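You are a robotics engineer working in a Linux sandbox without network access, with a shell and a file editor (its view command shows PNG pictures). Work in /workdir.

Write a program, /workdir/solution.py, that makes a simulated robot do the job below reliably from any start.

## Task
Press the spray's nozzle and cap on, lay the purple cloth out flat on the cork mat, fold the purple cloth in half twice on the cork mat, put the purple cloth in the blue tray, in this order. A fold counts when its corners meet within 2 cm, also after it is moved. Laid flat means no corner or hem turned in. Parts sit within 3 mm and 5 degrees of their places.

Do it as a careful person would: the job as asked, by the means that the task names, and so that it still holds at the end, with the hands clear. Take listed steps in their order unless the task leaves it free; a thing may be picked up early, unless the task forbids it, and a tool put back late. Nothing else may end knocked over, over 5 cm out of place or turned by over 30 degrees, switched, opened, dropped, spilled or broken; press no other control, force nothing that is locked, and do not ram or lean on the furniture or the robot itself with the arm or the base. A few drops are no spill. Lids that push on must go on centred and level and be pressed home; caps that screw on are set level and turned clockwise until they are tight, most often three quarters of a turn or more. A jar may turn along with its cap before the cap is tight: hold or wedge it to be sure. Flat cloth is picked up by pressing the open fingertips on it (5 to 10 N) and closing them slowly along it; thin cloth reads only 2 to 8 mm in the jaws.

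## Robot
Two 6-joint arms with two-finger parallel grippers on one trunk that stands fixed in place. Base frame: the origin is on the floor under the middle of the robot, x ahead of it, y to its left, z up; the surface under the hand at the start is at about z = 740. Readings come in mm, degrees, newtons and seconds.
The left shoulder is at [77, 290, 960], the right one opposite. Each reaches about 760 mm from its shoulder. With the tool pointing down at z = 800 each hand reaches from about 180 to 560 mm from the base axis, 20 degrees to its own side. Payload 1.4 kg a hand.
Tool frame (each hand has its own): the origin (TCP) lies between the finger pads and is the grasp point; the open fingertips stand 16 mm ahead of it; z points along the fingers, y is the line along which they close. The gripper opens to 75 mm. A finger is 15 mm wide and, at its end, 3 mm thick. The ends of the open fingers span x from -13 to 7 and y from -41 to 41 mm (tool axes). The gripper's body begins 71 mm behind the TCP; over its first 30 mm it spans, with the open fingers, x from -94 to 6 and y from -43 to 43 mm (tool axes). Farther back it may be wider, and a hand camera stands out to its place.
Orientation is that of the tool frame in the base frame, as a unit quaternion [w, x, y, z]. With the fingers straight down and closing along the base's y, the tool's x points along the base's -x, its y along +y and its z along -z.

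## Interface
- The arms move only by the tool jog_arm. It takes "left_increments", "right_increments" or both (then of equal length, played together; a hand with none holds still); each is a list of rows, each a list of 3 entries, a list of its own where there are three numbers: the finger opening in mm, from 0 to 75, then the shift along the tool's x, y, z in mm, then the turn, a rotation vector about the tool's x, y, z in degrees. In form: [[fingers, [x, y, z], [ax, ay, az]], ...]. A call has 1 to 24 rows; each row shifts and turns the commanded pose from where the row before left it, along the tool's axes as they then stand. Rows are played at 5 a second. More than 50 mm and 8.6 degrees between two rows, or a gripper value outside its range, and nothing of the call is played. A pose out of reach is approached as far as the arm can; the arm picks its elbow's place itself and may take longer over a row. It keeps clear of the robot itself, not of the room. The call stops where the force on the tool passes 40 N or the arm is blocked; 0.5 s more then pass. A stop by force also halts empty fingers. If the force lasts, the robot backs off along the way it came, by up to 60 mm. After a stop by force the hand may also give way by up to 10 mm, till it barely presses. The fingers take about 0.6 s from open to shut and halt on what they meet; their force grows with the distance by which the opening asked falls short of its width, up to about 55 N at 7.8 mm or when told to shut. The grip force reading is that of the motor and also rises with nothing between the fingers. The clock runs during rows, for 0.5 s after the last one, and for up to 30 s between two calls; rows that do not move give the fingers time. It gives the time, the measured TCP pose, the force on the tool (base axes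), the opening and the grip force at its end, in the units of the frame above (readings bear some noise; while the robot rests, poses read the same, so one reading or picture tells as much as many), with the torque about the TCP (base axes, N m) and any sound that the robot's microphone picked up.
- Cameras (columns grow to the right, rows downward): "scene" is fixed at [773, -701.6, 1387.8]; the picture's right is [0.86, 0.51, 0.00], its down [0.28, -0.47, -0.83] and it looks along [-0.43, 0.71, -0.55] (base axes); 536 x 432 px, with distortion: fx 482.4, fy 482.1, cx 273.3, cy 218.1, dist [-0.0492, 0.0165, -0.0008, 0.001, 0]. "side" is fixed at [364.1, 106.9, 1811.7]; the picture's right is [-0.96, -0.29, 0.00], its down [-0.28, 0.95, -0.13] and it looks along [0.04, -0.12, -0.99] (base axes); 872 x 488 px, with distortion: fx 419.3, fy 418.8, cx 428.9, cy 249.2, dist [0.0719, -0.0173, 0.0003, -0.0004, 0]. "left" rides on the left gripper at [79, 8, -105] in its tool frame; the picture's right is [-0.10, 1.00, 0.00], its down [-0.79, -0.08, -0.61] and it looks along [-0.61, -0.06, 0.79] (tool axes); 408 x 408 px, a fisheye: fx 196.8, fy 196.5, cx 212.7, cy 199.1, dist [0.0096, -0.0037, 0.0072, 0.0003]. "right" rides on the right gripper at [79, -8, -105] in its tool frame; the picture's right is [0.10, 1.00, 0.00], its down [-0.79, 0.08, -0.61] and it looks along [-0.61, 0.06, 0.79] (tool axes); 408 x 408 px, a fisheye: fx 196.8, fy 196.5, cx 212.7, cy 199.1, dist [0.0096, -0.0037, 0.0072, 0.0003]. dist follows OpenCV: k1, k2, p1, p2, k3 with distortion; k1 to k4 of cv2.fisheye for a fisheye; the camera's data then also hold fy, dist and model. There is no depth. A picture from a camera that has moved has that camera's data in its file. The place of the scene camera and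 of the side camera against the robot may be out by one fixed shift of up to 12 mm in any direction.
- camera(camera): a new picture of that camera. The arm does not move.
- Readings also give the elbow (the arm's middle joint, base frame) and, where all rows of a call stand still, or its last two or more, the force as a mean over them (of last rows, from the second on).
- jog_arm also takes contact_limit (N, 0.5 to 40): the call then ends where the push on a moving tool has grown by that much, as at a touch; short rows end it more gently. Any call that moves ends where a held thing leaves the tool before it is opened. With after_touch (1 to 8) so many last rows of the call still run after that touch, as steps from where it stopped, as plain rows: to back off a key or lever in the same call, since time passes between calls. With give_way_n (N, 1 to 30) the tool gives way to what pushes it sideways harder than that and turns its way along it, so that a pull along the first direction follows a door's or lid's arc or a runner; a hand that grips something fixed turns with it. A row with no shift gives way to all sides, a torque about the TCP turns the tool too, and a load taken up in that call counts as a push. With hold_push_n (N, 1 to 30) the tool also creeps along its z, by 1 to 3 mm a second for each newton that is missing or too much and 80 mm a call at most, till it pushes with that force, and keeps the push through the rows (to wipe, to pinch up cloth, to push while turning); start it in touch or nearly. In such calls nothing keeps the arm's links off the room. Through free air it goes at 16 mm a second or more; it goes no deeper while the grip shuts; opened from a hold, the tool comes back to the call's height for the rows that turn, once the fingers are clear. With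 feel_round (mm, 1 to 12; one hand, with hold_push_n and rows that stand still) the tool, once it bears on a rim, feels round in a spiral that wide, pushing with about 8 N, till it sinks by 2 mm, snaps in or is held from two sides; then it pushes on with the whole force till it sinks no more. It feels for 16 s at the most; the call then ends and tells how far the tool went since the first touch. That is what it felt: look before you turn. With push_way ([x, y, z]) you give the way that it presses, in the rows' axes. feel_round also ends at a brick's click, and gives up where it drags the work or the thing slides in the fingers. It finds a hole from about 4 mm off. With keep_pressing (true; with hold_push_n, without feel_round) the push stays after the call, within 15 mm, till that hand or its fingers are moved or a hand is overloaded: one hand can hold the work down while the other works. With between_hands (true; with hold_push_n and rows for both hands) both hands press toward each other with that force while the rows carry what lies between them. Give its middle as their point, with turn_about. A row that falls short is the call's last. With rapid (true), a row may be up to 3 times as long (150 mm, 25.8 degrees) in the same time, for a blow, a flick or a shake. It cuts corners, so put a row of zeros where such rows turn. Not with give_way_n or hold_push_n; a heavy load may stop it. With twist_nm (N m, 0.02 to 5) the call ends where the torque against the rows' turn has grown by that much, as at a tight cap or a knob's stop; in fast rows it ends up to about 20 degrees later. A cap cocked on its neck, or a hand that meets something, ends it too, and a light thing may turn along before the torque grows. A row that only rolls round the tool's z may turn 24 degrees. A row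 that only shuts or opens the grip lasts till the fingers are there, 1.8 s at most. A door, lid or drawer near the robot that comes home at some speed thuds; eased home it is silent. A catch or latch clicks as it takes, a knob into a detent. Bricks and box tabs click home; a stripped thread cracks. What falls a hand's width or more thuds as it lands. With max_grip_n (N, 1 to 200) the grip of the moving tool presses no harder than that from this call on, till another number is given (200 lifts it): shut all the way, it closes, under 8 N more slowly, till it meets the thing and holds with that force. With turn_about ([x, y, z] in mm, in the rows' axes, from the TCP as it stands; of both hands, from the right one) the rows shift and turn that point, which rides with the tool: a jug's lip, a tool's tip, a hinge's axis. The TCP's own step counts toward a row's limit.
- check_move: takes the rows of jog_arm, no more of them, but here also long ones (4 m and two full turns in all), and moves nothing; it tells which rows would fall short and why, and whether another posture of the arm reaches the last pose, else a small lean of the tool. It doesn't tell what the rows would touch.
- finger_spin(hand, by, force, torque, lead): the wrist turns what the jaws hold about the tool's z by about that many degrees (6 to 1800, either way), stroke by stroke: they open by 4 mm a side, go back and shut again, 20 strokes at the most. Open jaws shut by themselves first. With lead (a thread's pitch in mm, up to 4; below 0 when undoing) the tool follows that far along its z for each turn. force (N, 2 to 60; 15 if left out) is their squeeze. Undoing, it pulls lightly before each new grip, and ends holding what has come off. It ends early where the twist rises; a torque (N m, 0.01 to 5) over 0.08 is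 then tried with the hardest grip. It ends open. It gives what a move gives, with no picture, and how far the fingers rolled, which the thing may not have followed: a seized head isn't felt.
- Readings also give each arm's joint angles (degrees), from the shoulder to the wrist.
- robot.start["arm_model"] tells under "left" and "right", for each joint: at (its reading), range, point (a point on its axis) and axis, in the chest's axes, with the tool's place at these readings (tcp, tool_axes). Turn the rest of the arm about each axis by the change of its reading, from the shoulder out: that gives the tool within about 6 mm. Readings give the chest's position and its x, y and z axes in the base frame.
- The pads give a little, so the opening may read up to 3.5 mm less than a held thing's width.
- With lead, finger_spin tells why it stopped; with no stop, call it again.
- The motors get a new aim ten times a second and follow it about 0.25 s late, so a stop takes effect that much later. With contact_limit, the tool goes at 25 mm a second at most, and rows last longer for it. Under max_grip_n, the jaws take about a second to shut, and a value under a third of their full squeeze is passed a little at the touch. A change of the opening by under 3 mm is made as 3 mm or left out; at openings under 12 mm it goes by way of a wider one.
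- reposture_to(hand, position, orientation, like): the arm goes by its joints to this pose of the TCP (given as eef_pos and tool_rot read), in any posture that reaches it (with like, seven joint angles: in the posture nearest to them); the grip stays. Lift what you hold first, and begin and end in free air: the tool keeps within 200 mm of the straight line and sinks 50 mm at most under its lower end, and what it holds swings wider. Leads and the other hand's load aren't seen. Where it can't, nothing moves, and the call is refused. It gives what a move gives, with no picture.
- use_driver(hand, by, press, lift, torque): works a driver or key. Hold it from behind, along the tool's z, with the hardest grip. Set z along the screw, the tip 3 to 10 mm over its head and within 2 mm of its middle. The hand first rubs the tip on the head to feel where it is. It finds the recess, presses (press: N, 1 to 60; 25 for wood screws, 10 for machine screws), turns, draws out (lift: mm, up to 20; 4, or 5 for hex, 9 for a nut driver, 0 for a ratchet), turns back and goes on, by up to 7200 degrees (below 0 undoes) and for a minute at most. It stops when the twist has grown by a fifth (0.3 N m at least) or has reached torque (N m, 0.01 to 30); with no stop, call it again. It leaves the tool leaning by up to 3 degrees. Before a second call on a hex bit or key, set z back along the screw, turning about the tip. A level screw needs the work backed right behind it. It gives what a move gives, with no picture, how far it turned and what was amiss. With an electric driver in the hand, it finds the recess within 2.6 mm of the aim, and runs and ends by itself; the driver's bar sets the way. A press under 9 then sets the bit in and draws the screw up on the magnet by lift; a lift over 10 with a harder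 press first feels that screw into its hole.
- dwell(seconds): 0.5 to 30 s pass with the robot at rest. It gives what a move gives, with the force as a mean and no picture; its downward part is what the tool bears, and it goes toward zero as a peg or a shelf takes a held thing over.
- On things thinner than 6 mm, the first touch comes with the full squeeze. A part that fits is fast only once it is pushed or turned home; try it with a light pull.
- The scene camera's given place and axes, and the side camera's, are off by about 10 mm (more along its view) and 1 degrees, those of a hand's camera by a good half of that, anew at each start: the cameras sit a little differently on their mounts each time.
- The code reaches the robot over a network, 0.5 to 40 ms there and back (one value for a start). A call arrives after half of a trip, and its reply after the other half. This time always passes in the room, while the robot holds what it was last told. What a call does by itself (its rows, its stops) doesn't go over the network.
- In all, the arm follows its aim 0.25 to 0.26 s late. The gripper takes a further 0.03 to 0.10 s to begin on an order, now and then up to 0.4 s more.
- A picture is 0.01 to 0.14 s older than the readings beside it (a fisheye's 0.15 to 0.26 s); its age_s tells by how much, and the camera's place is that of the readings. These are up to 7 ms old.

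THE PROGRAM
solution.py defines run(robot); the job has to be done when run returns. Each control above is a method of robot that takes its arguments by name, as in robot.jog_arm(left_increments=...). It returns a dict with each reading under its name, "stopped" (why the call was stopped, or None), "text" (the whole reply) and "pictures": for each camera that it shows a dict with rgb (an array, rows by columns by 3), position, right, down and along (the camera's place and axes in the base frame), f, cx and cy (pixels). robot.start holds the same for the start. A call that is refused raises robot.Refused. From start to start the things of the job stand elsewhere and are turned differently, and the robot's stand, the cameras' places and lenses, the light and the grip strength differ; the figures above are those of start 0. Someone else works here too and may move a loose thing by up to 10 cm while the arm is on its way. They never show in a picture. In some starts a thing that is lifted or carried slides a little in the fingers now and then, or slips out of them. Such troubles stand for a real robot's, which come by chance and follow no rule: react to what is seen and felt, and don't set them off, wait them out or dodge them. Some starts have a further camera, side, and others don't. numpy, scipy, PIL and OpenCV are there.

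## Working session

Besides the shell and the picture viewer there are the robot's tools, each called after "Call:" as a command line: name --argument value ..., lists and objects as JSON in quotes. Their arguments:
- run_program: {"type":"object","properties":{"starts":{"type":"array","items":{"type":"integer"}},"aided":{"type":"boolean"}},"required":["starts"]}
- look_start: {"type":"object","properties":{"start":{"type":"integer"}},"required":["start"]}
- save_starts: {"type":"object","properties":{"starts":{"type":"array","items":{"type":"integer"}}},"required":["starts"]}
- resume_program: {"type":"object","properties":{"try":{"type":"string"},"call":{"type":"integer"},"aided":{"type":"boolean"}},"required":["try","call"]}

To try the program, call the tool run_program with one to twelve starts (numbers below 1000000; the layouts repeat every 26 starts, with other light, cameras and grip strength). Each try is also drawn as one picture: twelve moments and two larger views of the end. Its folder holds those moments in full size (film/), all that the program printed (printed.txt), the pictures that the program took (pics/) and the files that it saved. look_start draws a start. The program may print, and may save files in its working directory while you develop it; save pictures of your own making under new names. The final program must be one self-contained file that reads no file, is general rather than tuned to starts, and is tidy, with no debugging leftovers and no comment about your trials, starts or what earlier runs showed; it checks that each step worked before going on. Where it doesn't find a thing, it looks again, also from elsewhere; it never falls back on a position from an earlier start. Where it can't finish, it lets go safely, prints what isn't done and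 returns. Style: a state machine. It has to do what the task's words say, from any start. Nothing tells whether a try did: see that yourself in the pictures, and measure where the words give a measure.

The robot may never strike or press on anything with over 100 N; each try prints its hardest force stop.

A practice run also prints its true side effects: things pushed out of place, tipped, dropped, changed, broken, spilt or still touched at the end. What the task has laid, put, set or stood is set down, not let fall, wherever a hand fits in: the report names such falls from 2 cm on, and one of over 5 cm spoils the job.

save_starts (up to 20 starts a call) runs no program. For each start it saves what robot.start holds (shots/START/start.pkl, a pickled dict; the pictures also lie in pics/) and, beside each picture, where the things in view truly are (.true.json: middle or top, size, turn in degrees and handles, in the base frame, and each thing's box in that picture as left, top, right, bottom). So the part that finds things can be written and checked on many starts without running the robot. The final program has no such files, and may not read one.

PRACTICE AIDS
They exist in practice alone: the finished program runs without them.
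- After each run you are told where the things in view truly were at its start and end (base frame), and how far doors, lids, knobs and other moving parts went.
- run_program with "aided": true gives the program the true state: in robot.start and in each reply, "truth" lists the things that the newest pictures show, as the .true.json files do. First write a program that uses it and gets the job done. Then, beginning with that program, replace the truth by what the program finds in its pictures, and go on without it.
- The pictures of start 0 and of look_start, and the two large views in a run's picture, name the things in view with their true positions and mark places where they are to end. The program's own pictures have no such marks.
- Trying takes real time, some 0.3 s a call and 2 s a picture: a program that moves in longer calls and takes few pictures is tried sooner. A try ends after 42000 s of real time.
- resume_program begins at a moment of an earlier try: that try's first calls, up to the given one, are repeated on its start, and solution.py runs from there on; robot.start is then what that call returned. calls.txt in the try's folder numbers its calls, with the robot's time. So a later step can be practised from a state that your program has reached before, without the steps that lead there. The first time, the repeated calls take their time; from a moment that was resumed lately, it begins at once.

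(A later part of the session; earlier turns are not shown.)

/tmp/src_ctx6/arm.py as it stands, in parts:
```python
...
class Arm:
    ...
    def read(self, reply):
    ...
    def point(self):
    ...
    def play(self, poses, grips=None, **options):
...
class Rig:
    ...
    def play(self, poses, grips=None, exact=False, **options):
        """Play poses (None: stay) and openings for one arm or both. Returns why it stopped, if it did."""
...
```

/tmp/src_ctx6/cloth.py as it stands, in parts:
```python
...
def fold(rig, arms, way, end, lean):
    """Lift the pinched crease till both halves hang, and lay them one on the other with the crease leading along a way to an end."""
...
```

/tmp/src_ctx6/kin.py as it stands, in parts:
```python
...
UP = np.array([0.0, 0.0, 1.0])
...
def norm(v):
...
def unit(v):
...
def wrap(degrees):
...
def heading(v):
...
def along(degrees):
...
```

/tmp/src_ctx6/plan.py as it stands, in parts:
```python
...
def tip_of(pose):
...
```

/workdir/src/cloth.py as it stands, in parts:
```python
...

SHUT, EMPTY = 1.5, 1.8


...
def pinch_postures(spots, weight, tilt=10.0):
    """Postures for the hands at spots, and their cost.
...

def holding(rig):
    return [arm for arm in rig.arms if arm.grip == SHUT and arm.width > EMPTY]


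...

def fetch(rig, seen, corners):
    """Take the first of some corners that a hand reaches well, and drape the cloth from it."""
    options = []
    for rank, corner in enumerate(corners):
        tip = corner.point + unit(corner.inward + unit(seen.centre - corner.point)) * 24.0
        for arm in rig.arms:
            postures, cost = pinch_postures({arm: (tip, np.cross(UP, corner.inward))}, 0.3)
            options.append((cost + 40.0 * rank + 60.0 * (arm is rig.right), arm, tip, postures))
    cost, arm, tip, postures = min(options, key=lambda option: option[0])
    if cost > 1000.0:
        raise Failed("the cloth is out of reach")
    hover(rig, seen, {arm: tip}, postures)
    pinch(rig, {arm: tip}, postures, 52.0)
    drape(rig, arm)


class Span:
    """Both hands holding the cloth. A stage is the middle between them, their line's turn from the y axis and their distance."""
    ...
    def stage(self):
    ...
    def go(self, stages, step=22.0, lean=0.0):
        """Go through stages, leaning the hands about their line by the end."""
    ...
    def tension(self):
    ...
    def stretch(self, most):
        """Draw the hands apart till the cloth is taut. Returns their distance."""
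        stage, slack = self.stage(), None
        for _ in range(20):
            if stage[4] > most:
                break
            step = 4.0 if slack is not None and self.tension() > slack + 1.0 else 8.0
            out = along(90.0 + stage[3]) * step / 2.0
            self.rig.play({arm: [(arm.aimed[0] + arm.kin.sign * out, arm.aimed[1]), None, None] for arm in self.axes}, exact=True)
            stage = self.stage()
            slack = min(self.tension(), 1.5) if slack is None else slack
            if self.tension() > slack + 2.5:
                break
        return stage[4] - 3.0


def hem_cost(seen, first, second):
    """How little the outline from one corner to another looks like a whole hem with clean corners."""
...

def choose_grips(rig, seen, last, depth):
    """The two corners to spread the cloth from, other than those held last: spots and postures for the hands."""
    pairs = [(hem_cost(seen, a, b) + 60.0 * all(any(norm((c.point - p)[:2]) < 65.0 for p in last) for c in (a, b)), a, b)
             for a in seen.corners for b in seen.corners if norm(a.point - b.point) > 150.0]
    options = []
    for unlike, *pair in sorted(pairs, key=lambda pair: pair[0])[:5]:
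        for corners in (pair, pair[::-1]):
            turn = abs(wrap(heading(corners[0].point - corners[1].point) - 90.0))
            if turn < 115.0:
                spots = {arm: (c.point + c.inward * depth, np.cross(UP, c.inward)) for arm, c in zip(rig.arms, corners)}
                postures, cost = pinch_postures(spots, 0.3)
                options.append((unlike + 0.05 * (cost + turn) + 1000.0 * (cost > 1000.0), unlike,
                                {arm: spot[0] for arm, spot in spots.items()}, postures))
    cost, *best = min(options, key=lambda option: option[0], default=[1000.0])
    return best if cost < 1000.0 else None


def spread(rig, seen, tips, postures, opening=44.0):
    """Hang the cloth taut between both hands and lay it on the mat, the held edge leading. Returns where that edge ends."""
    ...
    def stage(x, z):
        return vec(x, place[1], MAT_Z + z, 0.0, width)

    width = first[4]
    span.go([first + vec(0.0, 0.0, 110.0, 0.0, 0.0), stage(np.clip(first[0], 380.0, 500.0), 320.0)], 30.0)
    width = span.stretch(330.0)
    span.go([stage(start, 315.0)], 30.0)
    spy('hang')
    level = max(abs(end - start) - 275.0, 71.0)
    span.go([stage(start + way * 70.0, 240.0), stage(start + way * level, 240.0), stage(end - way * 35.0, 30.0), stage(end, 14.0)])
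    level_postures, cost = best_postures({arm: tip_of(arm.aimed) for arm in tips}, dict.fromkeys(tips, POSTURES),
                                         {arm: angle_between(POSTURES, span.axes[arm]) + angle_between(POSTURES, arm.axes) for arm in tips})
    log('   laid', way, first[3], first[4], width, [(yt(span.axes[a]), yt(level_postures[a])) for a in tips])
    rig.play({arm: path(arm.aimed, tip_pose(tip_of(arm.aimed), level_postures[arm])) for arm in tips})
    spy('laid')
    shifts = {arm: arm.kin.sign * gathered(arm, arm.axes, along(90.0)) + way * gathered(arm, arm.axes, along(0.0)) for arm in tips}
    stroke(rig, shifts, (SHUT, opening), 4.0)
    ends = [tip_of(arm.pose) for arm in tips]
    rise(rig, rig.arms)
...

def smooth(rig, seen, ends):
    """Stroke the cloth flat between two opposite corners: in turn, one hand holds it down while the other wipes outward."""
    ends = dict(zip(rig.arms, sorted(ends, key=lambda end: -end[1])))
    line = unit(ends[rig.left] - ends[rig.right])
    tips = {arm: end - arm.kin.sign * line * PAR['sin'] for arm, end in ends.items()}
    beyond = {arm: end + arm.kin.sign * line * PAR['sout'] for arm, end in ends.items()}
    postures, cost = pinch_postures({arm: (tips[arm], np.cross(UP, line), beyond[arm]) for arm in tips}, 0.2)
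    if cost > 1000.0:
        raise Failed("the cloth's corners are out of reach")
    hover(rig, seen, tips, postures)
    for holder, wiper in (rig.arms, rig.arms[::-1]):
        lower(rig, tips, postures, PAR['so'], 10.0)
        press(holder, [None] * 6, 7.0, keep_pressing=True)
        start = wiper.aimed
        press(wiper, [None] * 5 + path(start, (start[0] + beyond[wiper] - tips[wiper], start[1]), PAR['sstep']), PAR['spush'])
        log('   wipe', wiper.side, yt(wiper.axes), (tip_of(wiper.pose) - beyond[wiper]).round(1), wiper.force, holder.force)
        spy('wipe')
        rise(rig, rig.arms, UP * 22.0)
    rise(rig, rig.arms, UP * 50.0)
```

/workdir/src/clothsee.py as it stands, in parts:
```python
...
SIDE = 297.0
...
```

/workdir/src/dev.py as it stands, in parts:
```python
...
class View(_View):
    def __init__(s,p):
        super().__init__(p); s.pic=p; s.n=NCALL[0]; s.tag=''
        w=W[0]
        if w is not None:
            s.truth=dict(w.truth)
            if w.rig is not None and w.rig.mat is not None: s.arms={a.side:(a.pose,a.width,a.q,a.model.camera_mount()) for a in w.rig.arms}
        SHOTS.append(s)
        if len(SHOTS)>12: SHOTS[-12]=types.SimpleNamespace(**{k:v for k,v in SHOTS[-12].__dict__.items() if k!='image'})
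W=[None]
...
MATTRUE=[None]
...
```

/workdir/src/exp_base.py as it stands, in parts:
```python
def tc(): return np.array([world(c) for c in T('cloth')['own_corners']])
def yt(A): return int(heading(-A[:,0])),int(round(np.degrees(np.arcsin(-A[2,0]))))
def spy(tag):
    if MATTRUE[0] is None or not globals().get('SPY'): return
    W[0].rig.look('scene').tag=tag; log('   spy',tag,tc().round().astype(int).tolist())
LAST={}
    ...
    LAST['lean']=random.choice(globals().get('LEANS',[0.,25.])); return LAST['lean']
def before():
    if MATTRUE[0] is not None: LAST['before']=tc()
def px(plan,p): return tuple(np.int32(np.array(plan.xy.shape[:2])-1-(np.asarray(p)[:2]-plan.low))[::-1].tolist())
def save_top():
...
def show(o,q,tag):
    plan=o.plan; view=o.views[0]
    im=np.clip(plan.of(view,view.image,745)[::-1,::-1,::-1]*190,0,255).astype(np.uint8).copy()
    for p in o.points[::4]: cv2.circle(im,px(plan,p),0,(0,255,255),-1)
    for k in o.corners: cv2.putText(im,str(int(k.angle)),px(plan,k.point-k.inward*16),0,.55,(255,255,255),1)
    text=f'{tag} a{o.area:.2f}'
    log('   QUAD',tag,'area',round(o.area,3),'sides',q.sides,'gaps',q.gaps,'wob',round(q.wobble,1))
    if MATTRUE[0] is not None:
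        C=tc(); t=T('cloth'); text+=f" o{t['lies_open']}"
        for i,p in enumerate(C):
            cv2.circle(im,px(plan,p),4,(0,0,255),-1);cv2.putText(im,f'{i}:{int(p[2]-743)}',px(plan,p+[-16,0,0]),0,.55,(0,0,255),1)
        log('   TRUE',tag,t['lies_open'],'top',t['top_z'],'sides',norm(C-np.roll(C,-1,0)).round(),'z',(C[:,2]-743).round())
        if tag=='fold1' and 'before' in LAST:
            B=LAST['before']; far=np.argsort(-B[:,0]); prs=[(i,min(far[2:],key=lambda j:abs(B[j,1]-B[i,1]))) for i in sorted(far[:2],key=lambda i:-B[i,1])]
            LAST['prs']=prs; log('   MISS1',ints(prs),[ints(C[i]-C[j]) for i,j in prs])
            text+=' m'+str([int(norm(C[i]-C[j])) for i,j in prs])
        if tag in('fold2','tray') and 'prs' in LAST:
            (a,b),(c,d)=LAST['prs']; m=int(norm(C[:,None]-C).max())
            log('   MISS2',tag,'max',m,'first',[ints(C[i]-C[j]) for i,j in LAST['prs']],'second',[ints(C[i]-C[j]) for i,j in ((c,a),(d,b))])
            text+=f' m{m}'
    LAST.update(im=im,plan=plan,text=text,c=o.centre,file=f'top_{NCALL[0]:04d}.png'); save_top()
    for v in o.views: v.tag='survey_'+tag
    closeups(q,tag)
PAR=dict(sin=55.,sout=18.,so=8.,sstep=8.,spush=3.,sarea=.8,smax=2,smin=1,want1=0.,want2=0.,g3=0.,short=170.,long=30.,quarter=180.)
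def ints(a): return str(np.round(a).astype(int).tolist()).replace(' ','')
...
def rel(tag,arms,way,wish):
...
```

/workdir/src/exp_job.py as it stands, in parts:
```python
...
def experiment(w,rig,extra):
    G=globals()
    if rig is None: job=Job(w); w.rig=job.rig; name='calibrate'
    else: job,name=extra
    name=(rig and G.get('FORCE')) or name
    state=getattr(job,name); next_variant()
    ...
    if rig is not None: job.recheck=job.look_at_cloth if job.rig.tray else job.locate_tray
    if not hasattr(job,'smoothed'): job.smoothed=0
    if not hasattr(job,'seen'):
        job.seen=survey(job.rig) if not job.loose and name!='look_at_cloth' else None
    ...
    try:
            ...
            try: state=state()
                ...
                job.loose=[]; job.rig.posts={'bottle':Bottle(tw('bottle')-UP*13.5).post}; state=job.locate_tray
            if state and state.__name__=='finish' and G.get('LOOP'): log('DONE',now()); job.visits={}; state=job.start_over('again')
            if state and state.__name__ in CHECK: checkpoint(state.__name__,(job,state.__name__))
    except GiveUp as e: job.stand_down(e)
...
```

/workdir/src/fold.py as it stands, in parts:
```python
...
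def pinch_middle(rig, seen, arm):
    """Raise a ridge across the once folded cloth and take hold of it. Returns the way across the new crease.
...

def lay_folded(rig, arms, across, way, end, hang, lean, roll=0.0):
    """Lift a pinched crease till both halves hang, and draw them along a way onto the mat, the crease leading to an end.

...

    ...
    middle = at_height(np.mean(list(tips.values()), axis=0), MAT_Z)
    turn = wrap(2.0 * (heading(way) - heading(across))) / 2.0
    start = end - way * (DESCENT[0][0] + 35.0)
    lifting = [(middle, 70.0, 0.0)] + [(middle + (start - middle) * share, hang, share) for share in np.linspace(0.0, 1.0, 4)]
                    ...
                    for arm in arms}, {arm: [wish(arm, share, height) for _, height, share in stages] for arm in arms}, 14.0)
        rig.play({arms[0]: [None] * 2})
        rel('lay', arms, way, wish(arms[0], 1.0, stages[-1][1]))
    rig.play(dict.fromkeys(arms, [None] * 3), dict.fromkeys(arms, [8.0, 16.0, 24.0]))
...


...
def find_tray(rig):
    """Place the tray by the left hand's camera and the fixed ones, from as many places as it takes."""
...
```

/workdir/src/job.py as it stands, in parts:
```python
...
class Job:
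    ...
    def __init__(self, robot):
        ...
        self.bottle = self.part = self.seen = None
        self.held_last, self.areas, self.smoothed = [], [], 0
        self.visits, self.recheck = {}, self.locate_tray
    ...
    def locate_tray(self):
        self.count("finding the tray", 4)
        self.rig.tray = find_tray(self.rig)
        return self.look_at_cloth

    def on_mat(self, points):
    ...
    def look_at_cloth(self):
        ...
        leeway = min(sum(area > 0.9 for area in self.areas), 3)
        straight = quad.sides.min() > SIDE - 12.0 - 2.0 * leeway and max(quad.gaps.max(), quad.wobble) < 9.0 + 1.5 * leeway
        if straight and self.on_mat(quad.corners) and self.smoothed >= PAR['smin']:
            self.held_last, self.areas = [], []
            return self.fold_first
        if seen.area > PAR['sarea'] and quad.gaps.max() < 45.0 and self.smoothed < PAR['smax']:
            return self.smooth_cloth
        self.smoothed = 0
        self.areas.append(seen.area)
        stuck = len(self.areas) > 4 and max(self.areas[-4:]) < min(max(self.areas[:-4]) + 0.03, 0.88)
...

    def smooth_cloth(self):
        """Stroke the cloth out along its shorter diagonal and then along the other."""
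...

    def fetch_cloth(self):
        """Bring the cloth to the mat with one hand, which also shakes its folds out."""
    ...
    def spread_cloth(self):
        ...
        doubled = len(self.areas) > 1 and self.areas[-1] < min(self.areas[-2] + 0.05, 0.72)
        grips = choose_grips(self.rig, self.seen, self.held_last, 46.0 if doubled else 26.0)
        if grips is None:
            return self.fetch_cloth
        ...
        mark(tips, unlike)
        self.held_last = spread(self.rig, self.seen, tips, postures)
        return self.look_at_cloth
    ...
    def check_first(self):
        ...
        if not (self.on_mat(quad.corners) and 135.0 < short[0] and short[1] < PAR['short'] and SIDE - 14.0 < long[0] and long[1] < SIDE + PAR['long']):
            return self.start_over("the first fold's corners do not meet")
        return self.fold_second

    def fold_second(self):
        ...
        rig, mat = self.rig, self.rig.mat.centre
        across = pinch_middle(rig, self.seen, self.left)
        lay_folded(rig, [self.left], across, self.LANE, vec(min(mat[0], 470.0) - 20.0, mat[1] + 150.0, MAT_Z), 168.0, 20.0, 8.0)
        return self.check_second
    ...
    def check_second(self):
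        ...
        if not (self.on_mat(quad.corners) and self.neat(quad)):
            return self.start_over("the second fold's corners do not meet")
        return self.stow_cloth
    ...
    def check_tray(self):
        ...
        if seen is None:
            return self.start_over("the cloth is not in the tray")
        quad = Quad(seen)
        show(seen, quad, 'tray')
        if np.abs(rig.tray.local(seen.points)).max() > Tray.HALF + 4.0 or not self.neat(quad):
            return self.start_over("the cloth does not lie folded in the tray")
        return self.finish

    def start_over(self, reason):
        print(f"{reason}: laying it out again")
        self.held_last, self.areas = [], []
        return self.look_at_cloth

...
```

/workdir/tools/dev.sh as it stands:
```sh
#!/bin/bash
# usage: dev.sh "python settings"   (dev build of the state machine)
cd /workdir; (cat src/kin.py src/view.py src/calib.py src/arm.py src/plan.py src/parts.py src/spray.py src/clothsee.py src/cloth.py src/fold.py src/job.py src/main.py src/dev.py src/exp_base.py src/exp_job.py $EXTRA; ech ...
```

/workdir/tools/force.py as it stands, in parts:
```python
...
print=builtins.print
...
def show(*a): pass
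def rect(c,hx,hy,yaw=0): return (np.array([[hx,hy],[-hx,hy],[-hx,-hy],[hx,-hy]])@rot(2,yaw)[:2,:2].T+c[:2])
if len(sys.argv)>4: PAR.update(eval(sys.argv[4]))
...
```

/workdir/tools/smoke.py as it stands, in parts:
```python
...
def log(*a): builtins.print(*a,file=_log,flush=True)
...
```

View /workdir/view/t.png

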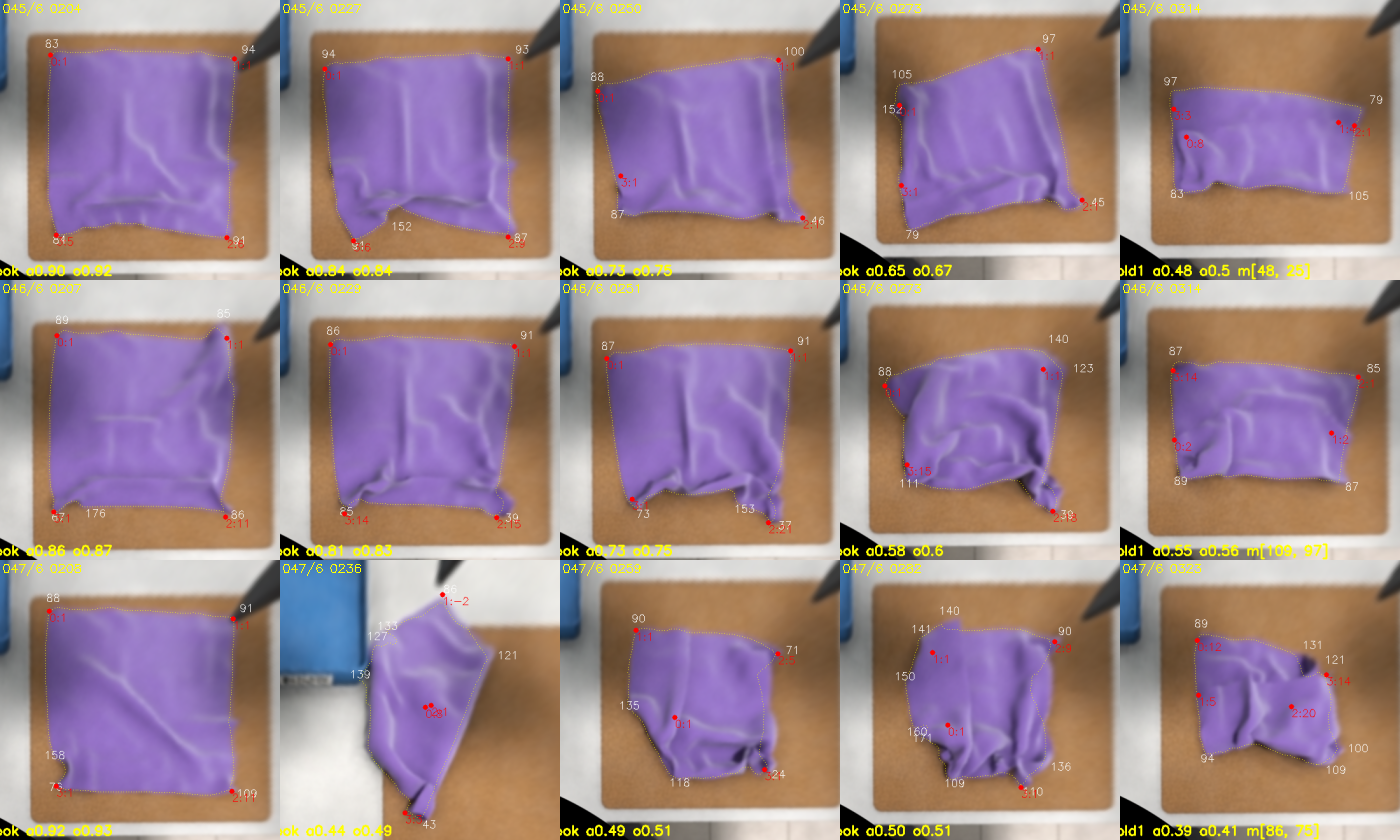

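```bash
cd /workdir; python3 - <<'EOF'
import re,glob
for d in sorted(glob.glob('/workdir/runs/037_start*')):
    print(d[-7:]); cur=''
    for l in open(d+'/dev.txt'):
        if 'choose' in l: cur=' held '+re.sub(r'[ ()]','',l[l.index('[(')+1:].strip()[:-1].replace('), (',';'))
        elif ' pinch ' in l: cur+=' w'+'/'.join(re.findall(r'\], ([\d.]+),',l))
        elif ' laid ' in l: p=l.split(); cur+=f' way{p[2][:-2]} turn{float(p[3]):.0f} {float(p[4]):.0f}>{float(p[5]):.0f}'
        elif 'FAILED' in l: cur+=' F:'+l.split('FAILED')[1].strip()[:22]
        elif 'TRUE' in l:
            p=l.split(); z=re.sub(r'[\[\].]','',l[l.index(' z ')+3:]).split(); s=re.sub(r'[\[\].]','',l[l.index('sides')+5:l.index(' z ')]).split()
            print('  ',cur,'->',p[2],p[3],'z',','.join(z),'s',','.join(s) if float(p[3])>.8 else ''); cur=''
EOF
```

```text
_start0
    -> look 0.24 z 0,-2,-2,-2 s 
    w8.9 -> look 0.4 z 1,1,1,1 s Traceback (most recent call last):
  File "<stdin>", line 7, in <module>
ValueError: could not convert string to float: '[[472,'
```

```bash
cd /workdir && python3 - <<'EOF'
import re,glob
for d in sorted(glob.glob('/workdir/runs/037_start*')):
    print(d[-7:]); cur=''
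    for l in open(d+'/dev.txt'):
        if 'spy' in l: continue
        if 'choose' in l: cur=' '+re.sub(r'[ ()]','',l[l.index('[(')+1:].strip()[:-1].replace('), (',';'))
        elif ' pinch ' in l: cur+=' w'+'/'.join(re.findall(r'\], ([\d.]+),',l))
        elif ' laid ' in l: p=l.split(); cur+=f' {p[2][:-2]} t{float(p[3]):.0f} {float(p[4]):.0f}>{float(p[5]):.0f}'
        elif 'FAILED' in l: cur+=' F:'+l.split('FAILED')[1].strip()[4:18]
        elif 'TRUE' in l:
            p=l.split(); z=re.sub(r'[\[\].]','',l[l.index(' z ')+3:]).split()
            if float(p[3])>.6 or p[2]!='look' or 'F:' in cur: print(' ',cur,'->',p[2][:5].replace('look',''),p[3],'z',','.join(z))
            else: print('  .',end='')
            cur=''
EOF
```

```text
_start0
  .  .   0,54;1,29 w3.8/3.0 1 t-8 256>329 ->  0.68 z 1,1,11,-2
   3,40;2,34 w2.3/2.5 -1 t-35 200>232 ->  0.85 z 1,1,6,1
   1,20;2,29 w4.4/2.7 1 t-83 226>282 ->  0.85 z -2,3,12,1
   3,28;2,24 w2.5/2.3 -1 t78 232>265 ->  0.97 z 1,17,2,3
   0,30;3,31 w2.5/3.2 -1 t-92 226>263 ->  0.94 z 1,18,3,1
   1,27;2,26 w2.7/2.5 1 t8 211>245 ->  0.96 z 1,10,6,1
   0,28;1,25 w1.5/2.1 F:fingers did no ->  0.93 z 1,15,2,1
   1,24;0,28 w3.0/2.3 -1 t-94 217>266 ->  0.95 z 1,20,1,1
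start10
  .  .  .   0,29;1,29 w2.9/2.6 1 t35 227>264 ->  0.81 z 1,7,13,1
   0,31;3,29 w3.4/2.9 -1 t-92 210>265 ->  0.91 z 5,1,12,1
   1,27;2,29 w2.9/2.3 1 t-2 214>267 ->  0.96 z 6,1,12,1
   1,17;0,30 w3.1/2.6 -1 t-94 225>260 ->  0.9 z 1,7,13,1
   2,26;3,28 w2.9/2.3 1 t-5 207>256 ->  0.97 z 3,1,9,1
   1,28;0,28 w2.6/2.9 -1 t1 230>260 ->  0.89 z 9,1,1,1
   2,20;1,28 w8.3/2.6 -1 t-99 222>257 ->  0.86 z 7,1,3,1
start13
  .  .  .  .  .  .  .  .   3,19;0,29 w3.5/2.9 -1 t-73 200>233 ->  0.74 z 5,1,16,5
   3,30;2,58 w4.1/3.2 1 t79 250>293 ->  0.7 z 6,1,15,17
start18
  .  .   1,92;2,13 w2.9/2.8 -1 t24 248>313 ->  0.67 z 1,2,9,4
   0,34;3,27 w2.0/2.3 1 t22 215>240 ->  0.85 z 3,10,3,4
   0,27;1,27 w3.1/2.8 -1 t-89 219>256 ->  0.9 z 1,10,1,4
   3,28;2,29 w2.0/2.4 1 t1 236>270 ->  0.95 z 2,10,1,6
   3,26;0,30 w2.8/2.9 -1 t-92 227>268 ->  0.95 z 1,10,4,4
   2,28;1,23 w1.9/3.4 1 t1 214>259 ->  0.96 z 5,10,7,3
   3,28;0,29 w2.3/2.5 -1 t1 231>261 ->  0.94 z 1,11,8,2
   -> fold1 0.5 z 6,13,15,9
_start2
  .  .  .   3,28;0,30 w2.3/2.9 1 t55 183>212 ->  0.82 z 8,13,1,1
   1,25;0,27 w2.6/2.6 -1 t85 222>259 ->  0.79 z 7,9,1,1
   0,34;3,29 w2.9/2.6 -1 t90 199>227 ->  0.84 z 2,16,1,1
   1,27;2,30 w2.6/2.6 1 t-6 219>256 ->  0.84 z 1,10,1,1
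   0,25;3,26 w3.2/2.6 -1 t6 215>251 ->  0.82 z 1,3,1,1
   3,28;2,29 w2.6/2.9 -1 t86 224>253 ->  0.95 z 6,14,1,1
   0,27;1,25 w2.6/2.3 1 t-6 224>256 ->  0.83 z 8,1,1,2
_start3
  .  .   0,29;2,25 w1.7/2.5 F:fingers did no ->  0.47 z 1,20,7,9
  .   3,52;2,43 w2.2/3.4 -1 t37 174>223 ->  0.78 z 1,5,39,1
   1,28;0,29 w0.6/2.5 F:fingers did no ->  0.82 z 5,9,-2,1
   1,30;0,27 w0.6/2.5 F:fingers did no ->  0.8 z 9,7,-2,1
   1,30;0,28 w1.7/2.8 F:fingers did no ->  0.77 z 10,10,-2,1
   0,24;1,31 w3.1/2.2 -1 t-85 208>256 ->  0.86 z 1,3,1,1
   3,29;2,27 w1.7/2.8 F:fingers did no ->  0.81 z 2,4,6,3
   0,29;3,27 w3.4/2.0 F:cloth was not  ->  0.41 z 11,1,6,2
  .   3,41;0,53 w1.7/2.5 F:fingers did no ->  0.39 z 1,11,7,14
_start6
  .  .   0,25;3,27 w2.3/2.6 -1 t-46 230>271 ->  0.98 z 1,1,12,1
   1,28;2,25 w2.3/2.3 1 t5 223>252 ->  0.98 z 1,1,3,1
   3,29;2,27 w2.3/2.9 -1 t89 232>269 ->  0.99 z 1,1,11,5
   -> fold1 0.52 z 2,5,1,3
   -> fold2 0.26 z 4,12,6,4
   -> tray 0.26 z 4,13,8,7
  .  .   0,44;0,108 F:cloth is not w ->  0.24 z 1,3,1,1
  ._start9
  .  .  .  .   1,50;2,31 w3.9/2.3 -1 t84 169>200 ->  0.68 z 3,0,1,1
   0,28;3,31 w2.3/9.0 -1 t108 234>263 ->  0.93 z 1,14,5,1
   3,28;2,28 w2.7/2.7 -1 t93 232>264 ->  0.91 z 6,14,6,2
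   0,28;3,32 w2.3/2.0 -1 t-88 230>267 ->  0.92 z 1,14,3,1
   1,24;2,28 w2.7/2.0 1 t-5 209>263 ->  0.97 z 5,10,6,1
   -> fold1 0.51 z 9,22,26,20
```

```bash
cd /workdir && SEL='[2:10]' python3 tools/rows.py 200 037_start2 037_start10 037_start0 037_start13
```

```text
(no output)
```

View /workdir/view/t.png

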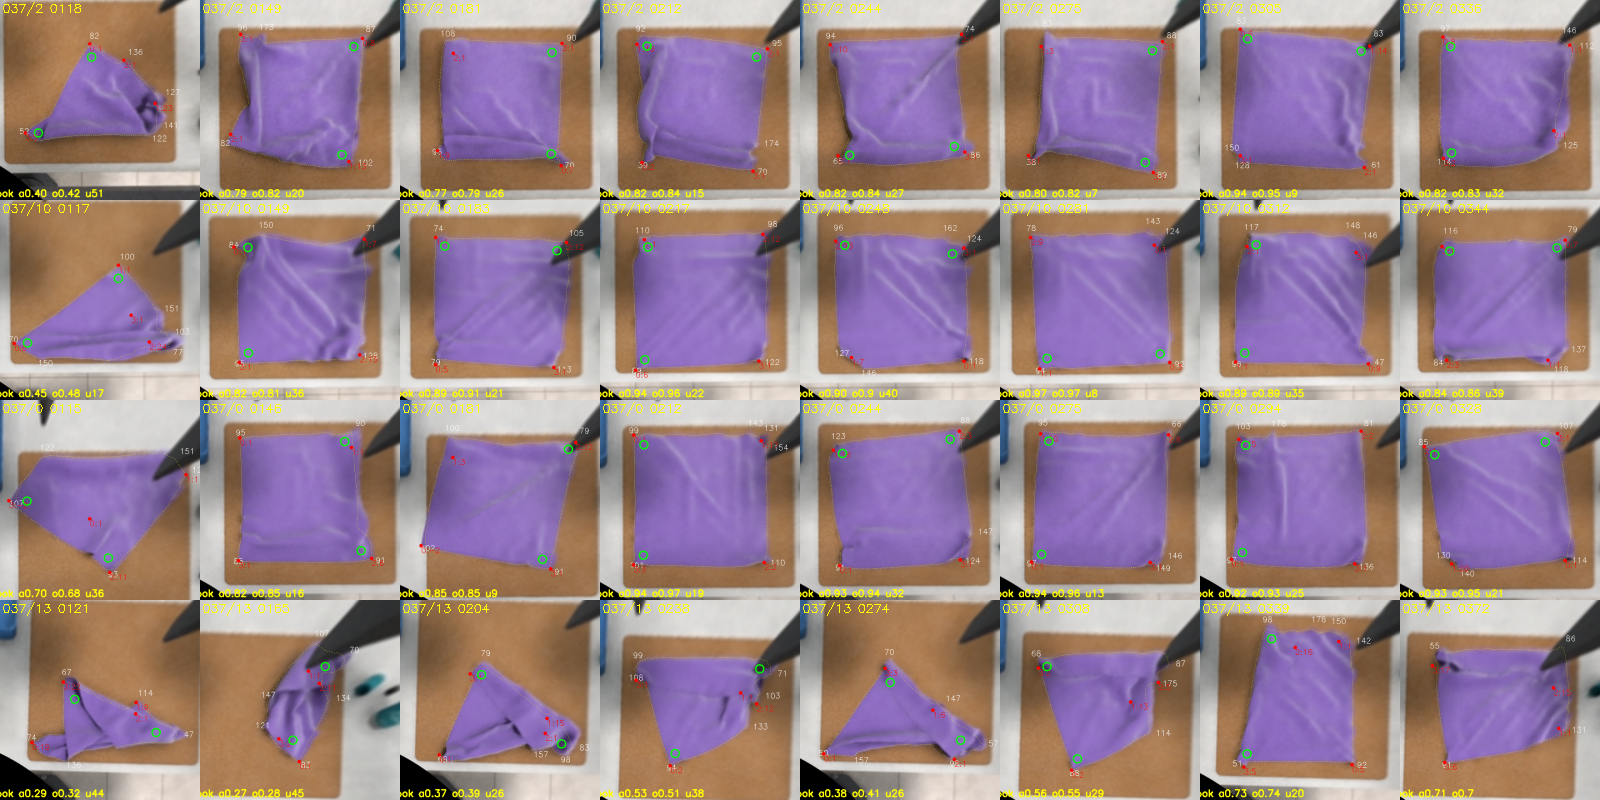

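```bash
cd /workdir && python3 - <<'EOF'
import re
p='src/cloth.py'; s=open(p).read()
s=s[:s.index('\n\ndef smooth(rig')]+'\n'
s=s.rstrip('\n')+'\n'
s=s.replace("SHUT, EMPTY = 1.5, 1.8\n","SHUT = 1.2\n")
s=s.replace("arm.grip == SHUT and arm.width > EMPTY]","arm.grip == SHUT and arm.width > arm.empty + 0.4]")
s=s.replace('''def holding(rig):''','''def gauge_fingers(rig):
    """Note what the fingers read when they are shut on nothing."""
    readings = []
    for _ in range(2):
        rig.play(dict.fromkeys(rig.arms, [None] * 11), dict.fromkeys(rig.arms, [44.0] * 3 + list(np.linspace(44.0, SHUT, 8)[1:])))
        readings.append([arm.width for arm in rig.arms])
    log('   empty', readings)
    for arm, empty in zip(rig.arms, np.mean(readings, axis=0)):
        arm.empty = empty


def holding(rig):''')
s=s.replace('''def fetch(rig, seen, corners):
    """Take the first of some corners that a hand reaches well, and drape the cloth from it."""''','''def fetch(rig, seen, corners, depth=24.0):
    """Take the first of some corners that a hand reaches well, and drape the cloth from it."""''')
s=s.replace("unit(seen.centre - corner.point)) * 24.0","unit(seen.centre - corner.point)) * depth")
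s=s.replace("        return stage[4] - 3.0\n","        log('   tension', round(self.tension(), 1), round(norm(tip_of(self.rig.left.pose) - tip_of(self.rig.right.pose))), round(stage[4]))\n        return stage[4] + PAR['ease']\n")
s=s.replace('''def choose_grips(rig, seen, last, depth):
    """The two corners to spread the cloth from, other than those held last: spots and postures for the hands."""
    pairs = [(hem_cost(seen, a, b) + 60.0 * all(any(norm((c.point - p)[:2]) < 65.0 for p in last) for c in (a, b)), a, b)
             for a in seen.corners for b in seen.corners if norm(a.point - b.point) > 150.0]''','''def grip_spot(corner, other, centre, depth):
    if PAR['jaws'] == 't':
        return corner.point + corner.inward * depth, np.cross(UP, corner.inward)
    hem = unit(other.point - corner.point)
    hem = max(corner.sides, key=lambda side: side @ hem)
    across = np.cross(UP, hem) * np.sign(np.cross(UP, hem) @ corner.inward)
    if PAR['jaws'] == 'y':
        return corner.point + hem * (depth + 1.0) + across * 11.0, hem
    return corner.point + corner.inward * (depth - 8.0), corner.inward


def choose_grips(rig, seen, corners, last, depth):
    """The two corners to spread the cloth from, other than those held last: spots and postures for the hands."""
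    pairs = [(hem_cost(seen, a, b) + 60.0 * all(any(norm((c.point - p)[:2]) < 65.0 for p in last) for c in (a, b)), a, b)
             for a in corners for b in corners if norm(a.point - b.point) > 150.0]''')
s=s.replace('''        for corners in (pair, pair[::-1]):
            turn = abs(wrap(heading(corners[0].point - corners[1].point) - 90.0))
            if turn < 115.0:
                spots = {arm: (c.point + c.inward * depth, np.cross(UP, c.inward)) for arm, c in zip(rig.arms, corners)}
                postures, cost = pinch_postures(spots, 0.3)''','''        for ends in (pair, pair[::-1]):
            turn = abs(wrap(heading(ends[0].point - ends[1].point) - 90.0))
            if turn < 115.0:
                spots = {arm: grip_spot(c, other, seen.centre, depth) for arm, c, other in zip(rig.arms, ends, ends[::-1])}
                postures, cost = pinch_postures(spots, PAR['jw'])''')
s=s.replace('''    span.go([stage(start + way * 70.0, 240.0), stage(start + way * level, 240.0), stage(end - way * 35.0, 30.0), stage(end, 14.0)])
''','''    span.go([stage(start + way * 70.0, 240.0), stage(start + way * level, 240.0)] + [stage(end - way * back, z) for back, z in PAR['prof']])
''')
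open(p,'w').write(s)

p='src/fold.py'; s=open(p).read()
s=s.replace("def lay_folded(rig, arms, across, way, end, hang, lean, roll=0.0):","def lay_folded(rig, arms, across, way, end, hang, lean, roll=0.0, skew=0.0):")
s=s.replace("    turn = wrap(2.0 * (heading(way) - heading(across))) / 2.0\n","    turn = wrap(2.0 * (heading(way) + skew - heading(across))) / 2.0\n")
s=s.replace('''        rig.play({arms[0]: [None] * 2})
        rel(''','''        if stages is lifting and len(arms) == 2 and PAR['taut']:
            span = Span(rig)
            more = span.stretch(span.first[4] + 30.0) - span.first[4] + PAR['taut']
            tips = {arm: tip + unit(tip - middle) * more / 2.0 for arm, tip in tips.items()}
        rig.play({arms[0]: [None] * 2})
        rel(''')
open(p,'w').write(s)

p='src/job.py'; s=open(p).read()
s=s.replace("self.held_last, self.areas, self.smoothed = [], [], 0","self.held_last, self.areas = [], []")
s=s.replace('''        self.rig.tray = find_tray(self.rig)
        return self.look_at_cloth''','''        self.rig.tray = find_tray(self.rig)
        gauge_fingers(self.rig)
        return self.look_at_cloth''')
s=s.replace('''        straight = quad.sides.min() > SIDE - 12.0 - 2.0 * leeway and max(quad.gaps.max(), quad.wobble) < 9.0 + 1.5 * leeway
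        if straight and self.on_mat(quad.corners) and self.smoothed >= PAR['smin']:''','''        straight = quad.sides.min() > SIDE - 18.0 - leeway and max(quad.gaps.max(), quad.wobble) < 13.0 + leeway
        if straight and seen.area > 0.935 - 0.005 * leeway and self.on_mat(quad.corners):''')
s=s.replace('''        if seen.area > PAR['sarea'] and quad.gaps.max() < 45.0 and self.smoothed < PAR['smax']:
            return self.smooth_cloth
        self.smoothed = 0
''','')
s=s[:s.index('    def smooth_cloth(self):')]+s[s.index('    def fetch_cloth(self):'):]
s=s.replace('''        grips = choose_grips(self.rig, self.seen, self.held_last, 46.0 if doubled else 26.0)
        if grips is None:''','''        draw('spread', self.seen.area > 0.72)
        return self.spread_from(self.seen.corners, 46.0 if doubled else PAR['depth'])

    def spread_from(self, corners, depth):
        grips = choose_grips(self.rig, self.seen, corners, self.held_last, depth)
        if grips is None:''')
s=s.replace("spread(self.rig, self.seen, tips, postures)","spread(self.rig, self.seen, tips, postures, PAR['open'])")
s=s.replace('''        before()
''','''        before()
        draw('fold1')
''')
s=s.replace('''            return self.start_over("the first fold's corners do not meet")
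        return self.fold_second
''','''            return self.start_over("the first fold's corners do not meet", self.open_strip)
        return self.fold_second

    def open_strip(self):
        """Spread the once folded cloth from the corners of its upper half."""
        draw('spread', False)
        return self.spread_from([corner for corner in self.seen.corners if corner.point[0] > self.seen.centre[0]], 36.0)

    def open_square(self):
        """Shake the twice folded cloth out from the loose corner of its top layer."""
        loose = along(heading(self.LANE) - 135.0)
        fetch(self.rig, self.seen, sorted(self.seen.corners, key=lambda corner: -corner.point @ loose)[:2], 38.0)
        return self.look_at_cloth
''')
s=s.replace('''        across = pinch_middle(rig, self.seen, self.left)''','''        draw('fold2')
        across = pinch_middle(rig, self.seen, self.left)''')
s=s.replace("168.0, 20.0, 8.0)","168.0, 20.0, 8.0, PAR['skew'])")
s=s.replace('''self.start_over("the second fold's corners do not meet")''','''self.start_over("the second fold's corners do not meet", self.open_square)''')
s=s.replace('''            return self.start_over("the cloth is not in the tray")
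''','''            return self.start_over("the cloth is not in the tray", self.look_at_cloth)
        self.seen = seen
''')
s=s.replace('''self.start_over("the cloth does not lie folded in the tray")''','''self.start_over("the cloth does not lie folded in the tray", self.open_square)''')
s=s.replace('''    def start_over(self, reason):
        print(f"{reason}: laying it out again")
        self.held_last, self.areas = [], []
        return self.look_at_cloth''','''    def start_over(self, reason, state):
        print(f"{reason}: laying it out again")
        self.held_last, self.areas, self.recheck = [], [], self.look_at_cloth
        return state''')
open(p,'w').write(s)

p='src/exp_base.py'; s=open(p).read()
s=re.sub(r"PAR=dict\(.*\)\n","""PAR=dict(want1=0.,want2=0.,g3=0.,short=170.,long=30.,quarter=180.,skew=0.,taut=0,ease=-3.)
PROFS=dict(old=[(35.,30.),(0.,14.)],high=[(24.,75.),(7.,32.),(0.,12.)])
BASE=dict(jaws='t',jw=.3,depth=26.,open=44.,prof=PROFS['high'],ease=-3.)
PAR.update(BASE)
def draw(what,good=True):
    c=random.choice; v={}
    if not globals().get('DRAW'): return
    if what=='spread':
        PAR.update(BASE)
        if good:
            v=dict(c([dict(jaws='t',depth=26.,open=44.),dict(jaws='t',depth=20.,open=36.),dict(jaws='y',depth=24.,open=38.,jw=1.),dict(jaws='r',depth=26.,open=40.,jw=1.)]),p=c(['old','high','high']),ease=c([-8.,-3.]))
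            PAR['prof']=PROFS[v['p']]
    if what=='fold1': v=dict(taut=c([0,-3.]),ease=-3.,want1=c([0.,4.]))
    if what=='fold2': v=dict(skew=c([0.,8.,16.]),want2=4.)
    PAR.update(v); log('DRAW',what,v)
""",s)
s=s.replace("            LAST['prs']=prs; log(","            LAST['m1']=max(norm(C[i]-C[j]) for i,j in prs); LAST['prs']=prs; log(")
s=s.replace("            text+=f' m{m}'\n","            text+=f' m{m}'; LAST['m2']=m\n")
open(p,'w').write(s)

p='src/exp_job.py'; s=open(p).read()
s=s.replace("    if not hasattr(job,'smoothed'): job.smoothed=0\n","""    for a in job.rig.arms: a.__dict__.setdefault('empty',SHUT)
    if G.get('SHUTS') and rig is None:
        for i in range(99):
            try: os.mkdir(f'/tmp/var_{TAG}_s{i}'); G['SHUT']=SHUTS[i%len(SHUTS)]; log('SHUT',SHUT); break
            except FileExistsError: pass
""")
s=s.replace("state=job.start_over('again')\n","""state=job.start_over('again',job.open_square)
            if state and G.get('LOOP') and MATTRUE[0] is not None:
                if state.__name__=='fold_second' and LAST.get('m1',0)>20: state=job.start_over('miss1',job.open_strip)
                if state.__name__=='stow_cloth' and LAST.get('m2',0)>32: state=job.start_over('miss2',job.open_square)
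""")
open(p,'w').write(s)
EOF
sed -i "s/def tc(): return/import random\ndef tc(): return/" src/exp_base.py
python3 - <<'EOF'
p='/workdir/src/exp_base.py'; s=open(p).read()
s=s.replace("log('   spy',tag,tc().round().astype(int).tolist())","log('   spy',tag,[(int(norm(tc()-tip_of(a.pose)).argmin()),ints(min(tc()-tip_of(a.pose),key=norm)),a.width) for a in W[0].rig.arms],ints(tc()))")
open(p,'w').write(s)
EOF
grep -n "width" tools/fake.py | head -5
tools/dev.sh "NOSPRAY=1;SPY=1;LOOP=1;DRAW=1;TMAX=1000;CHECK=('fold_first','fold_second','stow_cloth');TAG='i';SHUTS=[.3,1.2]"; tools/py tools/smoke.py 0 400 2>&1 | cut -c1-600 | tail
```

```text
25:            r.update({a+'_joint angles':np.insert(s.kin[a].inverse(*s.pose[a]),2,0),a+'_eef_pos':s.pose[a][0],a+'_grip_width':s.w[a],a+'_ft_force':[0,0,0]})
FAILED the fingers did not get the cloth
FAILED the fingers did not get the cloth
FAILED the fingers did not get the cloth
FAILED the fingers did not get the cloth
FAILED the fingers did not get the cloth
FAILED the fingers did not get the cloth
FAILED the fingers did not get the cloth
FAILED the fingers did not get the cloth
FAILED the fingers did not get the cloth
END 428.4999999999988 {'finding the tray': 1, 'laying the cloth flat': 11, 'folding the cloth': 11}
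```

```bash
cd /workdir && grep -n "s.w\[" tools/fake.py | cut -c1-220; grep -n "def make" -A8 tools/fake.py | cut -c1-200
```

```text
13:            p,A=s.pose[a]; s.mount[a]=A.T@(v.origin-p),A.T@v.axes; s.w[a]=75.
18:                p,A=s.pose[a]; s.pose[a]=p+A@d,A@from_rotvec(r); s.w[a]=max(g,2.5)
25:            r.update({a+'_joint angles':np.insert(s.kin[a].inverse(*s.pose[a]),2,0),a+'_eef_pos':s.pose[a][0],a+'_grip_width':s.w[a],a+'_ft_force':[0,0,0]})
36:def make(n,poly):
37-    f=Fake(n,poly); W[0]=w=Wrap(f); job=Job(w); w.rig=job.rig; job.loose=[]
38-    job.rig.mat=Mat(f.mat,0.)
39-    for a in job.rig.arms: a.model.x[:]=0; a.model.learn=lambda *k:None
40-    glide(job.rig,{a:home(a) for a in job.rig.arms})
41-    return f,job
42-def step(state):
43-    t=time.process_time()
44-    try: nxt=state()
```

```bash
cd /workdir && sed -i '18s/s.w\[a\]=max(g,2.5)/s.w[a]=max(g,2.5) if s.pose[a][0][2]<800 or s.w[a]==2.5 else g/' tools/fake.py && sed -i '39s/a.model.x\[:\]=0;/a.empty=1.2; a.model.x[:]=0;/' tools/fake.py && sed -i "s/def rect(c/def spy(t): pass\ndef rect(c/" tools/force.py && tools/py tools/smoke.py 0 900 2>&1 | cut -c1-900 | tail -8; grep -E "DRAW|empty" /tmp/dev.txt | cut -c1-150 | head -12; for s in open_strip:strip open_square:quarter; do tools/py tools/force.py 1 ${s%:*} ${s#*:} 2>&1 | tail -2 | cut -c1-200; done; for j in y r; do tools/py tools/force.py 1,2 spread_cloth flat "dict(jaws='$j',jw=1.)" 2>&1 | grep -E "laid|>>|Err" | cut -c1-200; done
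```

```text
['calibrate', 'locate_tray', 'look_at_cloth', 'fold_first', 'check_first', 'open_strip', 'look_at_cloth', 'spread_cloth', 'look_at_cloth', 'spread_cloth', 'look_at_cloth', 'spread_cloth', 'look_at_cloth', 'spread_cloth', 'look_at_cloth', 'fetch_cloth', 'look_at_cloth', 'spread_cloth', 'look_at_cloth', 'spread_cloth', 'look_at_cloth', 'spread_cloth', 'look_at_cloth', 'spread_cloth', 'look_at_cloth', 'fetch_cloth', 'look_at_cloth', 'spread_cloth', 'look_at_cloth', 'spread_cloth', 'look_at_cloth', 'spread_cloth', 'look_at_cloth', 'spread_cloth', 'look_at_cloth', 'fetch_cloth']
END 912.5000000000017 {'finding the tray': 1, 'laying the cloth flat': 16, 'folding the cloth': 1}
   empty [[1.2, 1.2], [1.2, 1.2]]
DRAW fold1 {'taut': 0, 'ease': -3.0, 'want1': 0.0}
DRAW spread {}
DRAW spread {}
DRAW spread {}
DRAW spread {}
DRAW spread {}
DRAW spread {}
DRAW spread {}
DRAW spread {}
DRAW spread {}
DRAW spread {}
  File "<string>", line 2252, in mark
KeyError: 'im'
   pinch [('l', [-2.1, 1.2, 2.0], 2.5, np.float64(0.0))]
>> open_square -> look_at_cloth cpu 0.4
KeyError: 'im'
KeyError: 'im'
```

```bash
cd /workdir && sed -i "s/def spy(t): pass/def spy(t): pass\ndef mark(*a): pass/" tools/force.py; tools/py tools/force.py 1 open_strip strip 2>&1 | tail -1 | cut -c1-200; for j in y r; do tools/py tools/force.py 1,2 spread_cloth flat "dict(jaws='$j',jw=1.)" 2>&1 | grep -E "laid|>>|Err" | cut -c1-200; done; tools/py tools/force.py 1,2 fold_first flat "dict(taut=-3.)" 2>&1 | grep -E "lay|>>|Err" | cut -c1-200;  tools/py tools/force.py 1,2 fold_second strip "dict(skew=16.)" 2>&1 | grep -E "lay|>>|Err" | cut -c1-200; rm -rf /tmp/var_i_*; free -m | head -2
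```

```text
>> open_strip -> look_at_cloth cpu 3.0
   laid -1.0 2.2 221.7 330.7 [((-39, 10), (-37, 10)), ((42, 10), (45, 10))]
>> spread_cloth -> look_at_cloth cpu 3.6
   laid 1.0 2.1 200.0 328.0 [((-2, 10), (0, 10)), ((5, 15), (7, 15))]
>> spread_cloth -> look_at_cloth cpu 3.6
   laid -1.0 2.2 221.7 325.7 [((-39, 10), (-37, 10)), ((42, 10), (45, 10))]
>> spread_cloth -> look_at_cloth cpu 3.5
   laid -1.0 2.1 236.1 324.1 [((50, 10), (52, 10)), ((-47, 10), (-45, 10))]
>> spread_cloth -> look_at_cloth cpu 3.4
    lay 10    lay 0    lay 0>> fold_first -> check_first cpu 2.1
    lay 0    lay 0    lay 0>> fold_first -> check_first cpu 2.0
    lay 26    lay 0    lay 0>> fold_second -> check_second cpu 0.7
    lay 0    lay 0    lay 0>> fold_second -> check_second cpu 0.7
               total        used        free      shared  buff/cache   available
Mem:            3984         395        3456          13         367        3589
```

```bash
cd /workdir && sed -i "s/for k,v in SHOTS\[-12\].__dict__.items() if k!='image'})/for k,v in SHOTS[-12].__dict__.items() if k!='image' and (k!='pic' or SHOTS[-12].tag or globals().get('ALLSHOTS'))})/" src/dev.py && tools/dev.sh "NOSPRAY=1;SPY=1;LOOP=1;DRAW=1;TMAX=1000;CHECK=('fold_first','fold_second','stow_cloth');TAG='i';SHUTS=[.3,1.2]"; tools/py tools/smoke.py 0 150 2>&1 | cut -c1-300 | tail -3; rm -rf /tmp/var_i_*
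```

```text
['calibrate', 'locate_tray', 'look_at_cloth', 'fold_first', 'check_first', 'open_strip', 'look_at_cloth', 'spread_cloth']
END 171.79999999999987 {'finding the tray': 1, 'laying the cloth flat': 2, 'folding the cloth': 1}
```

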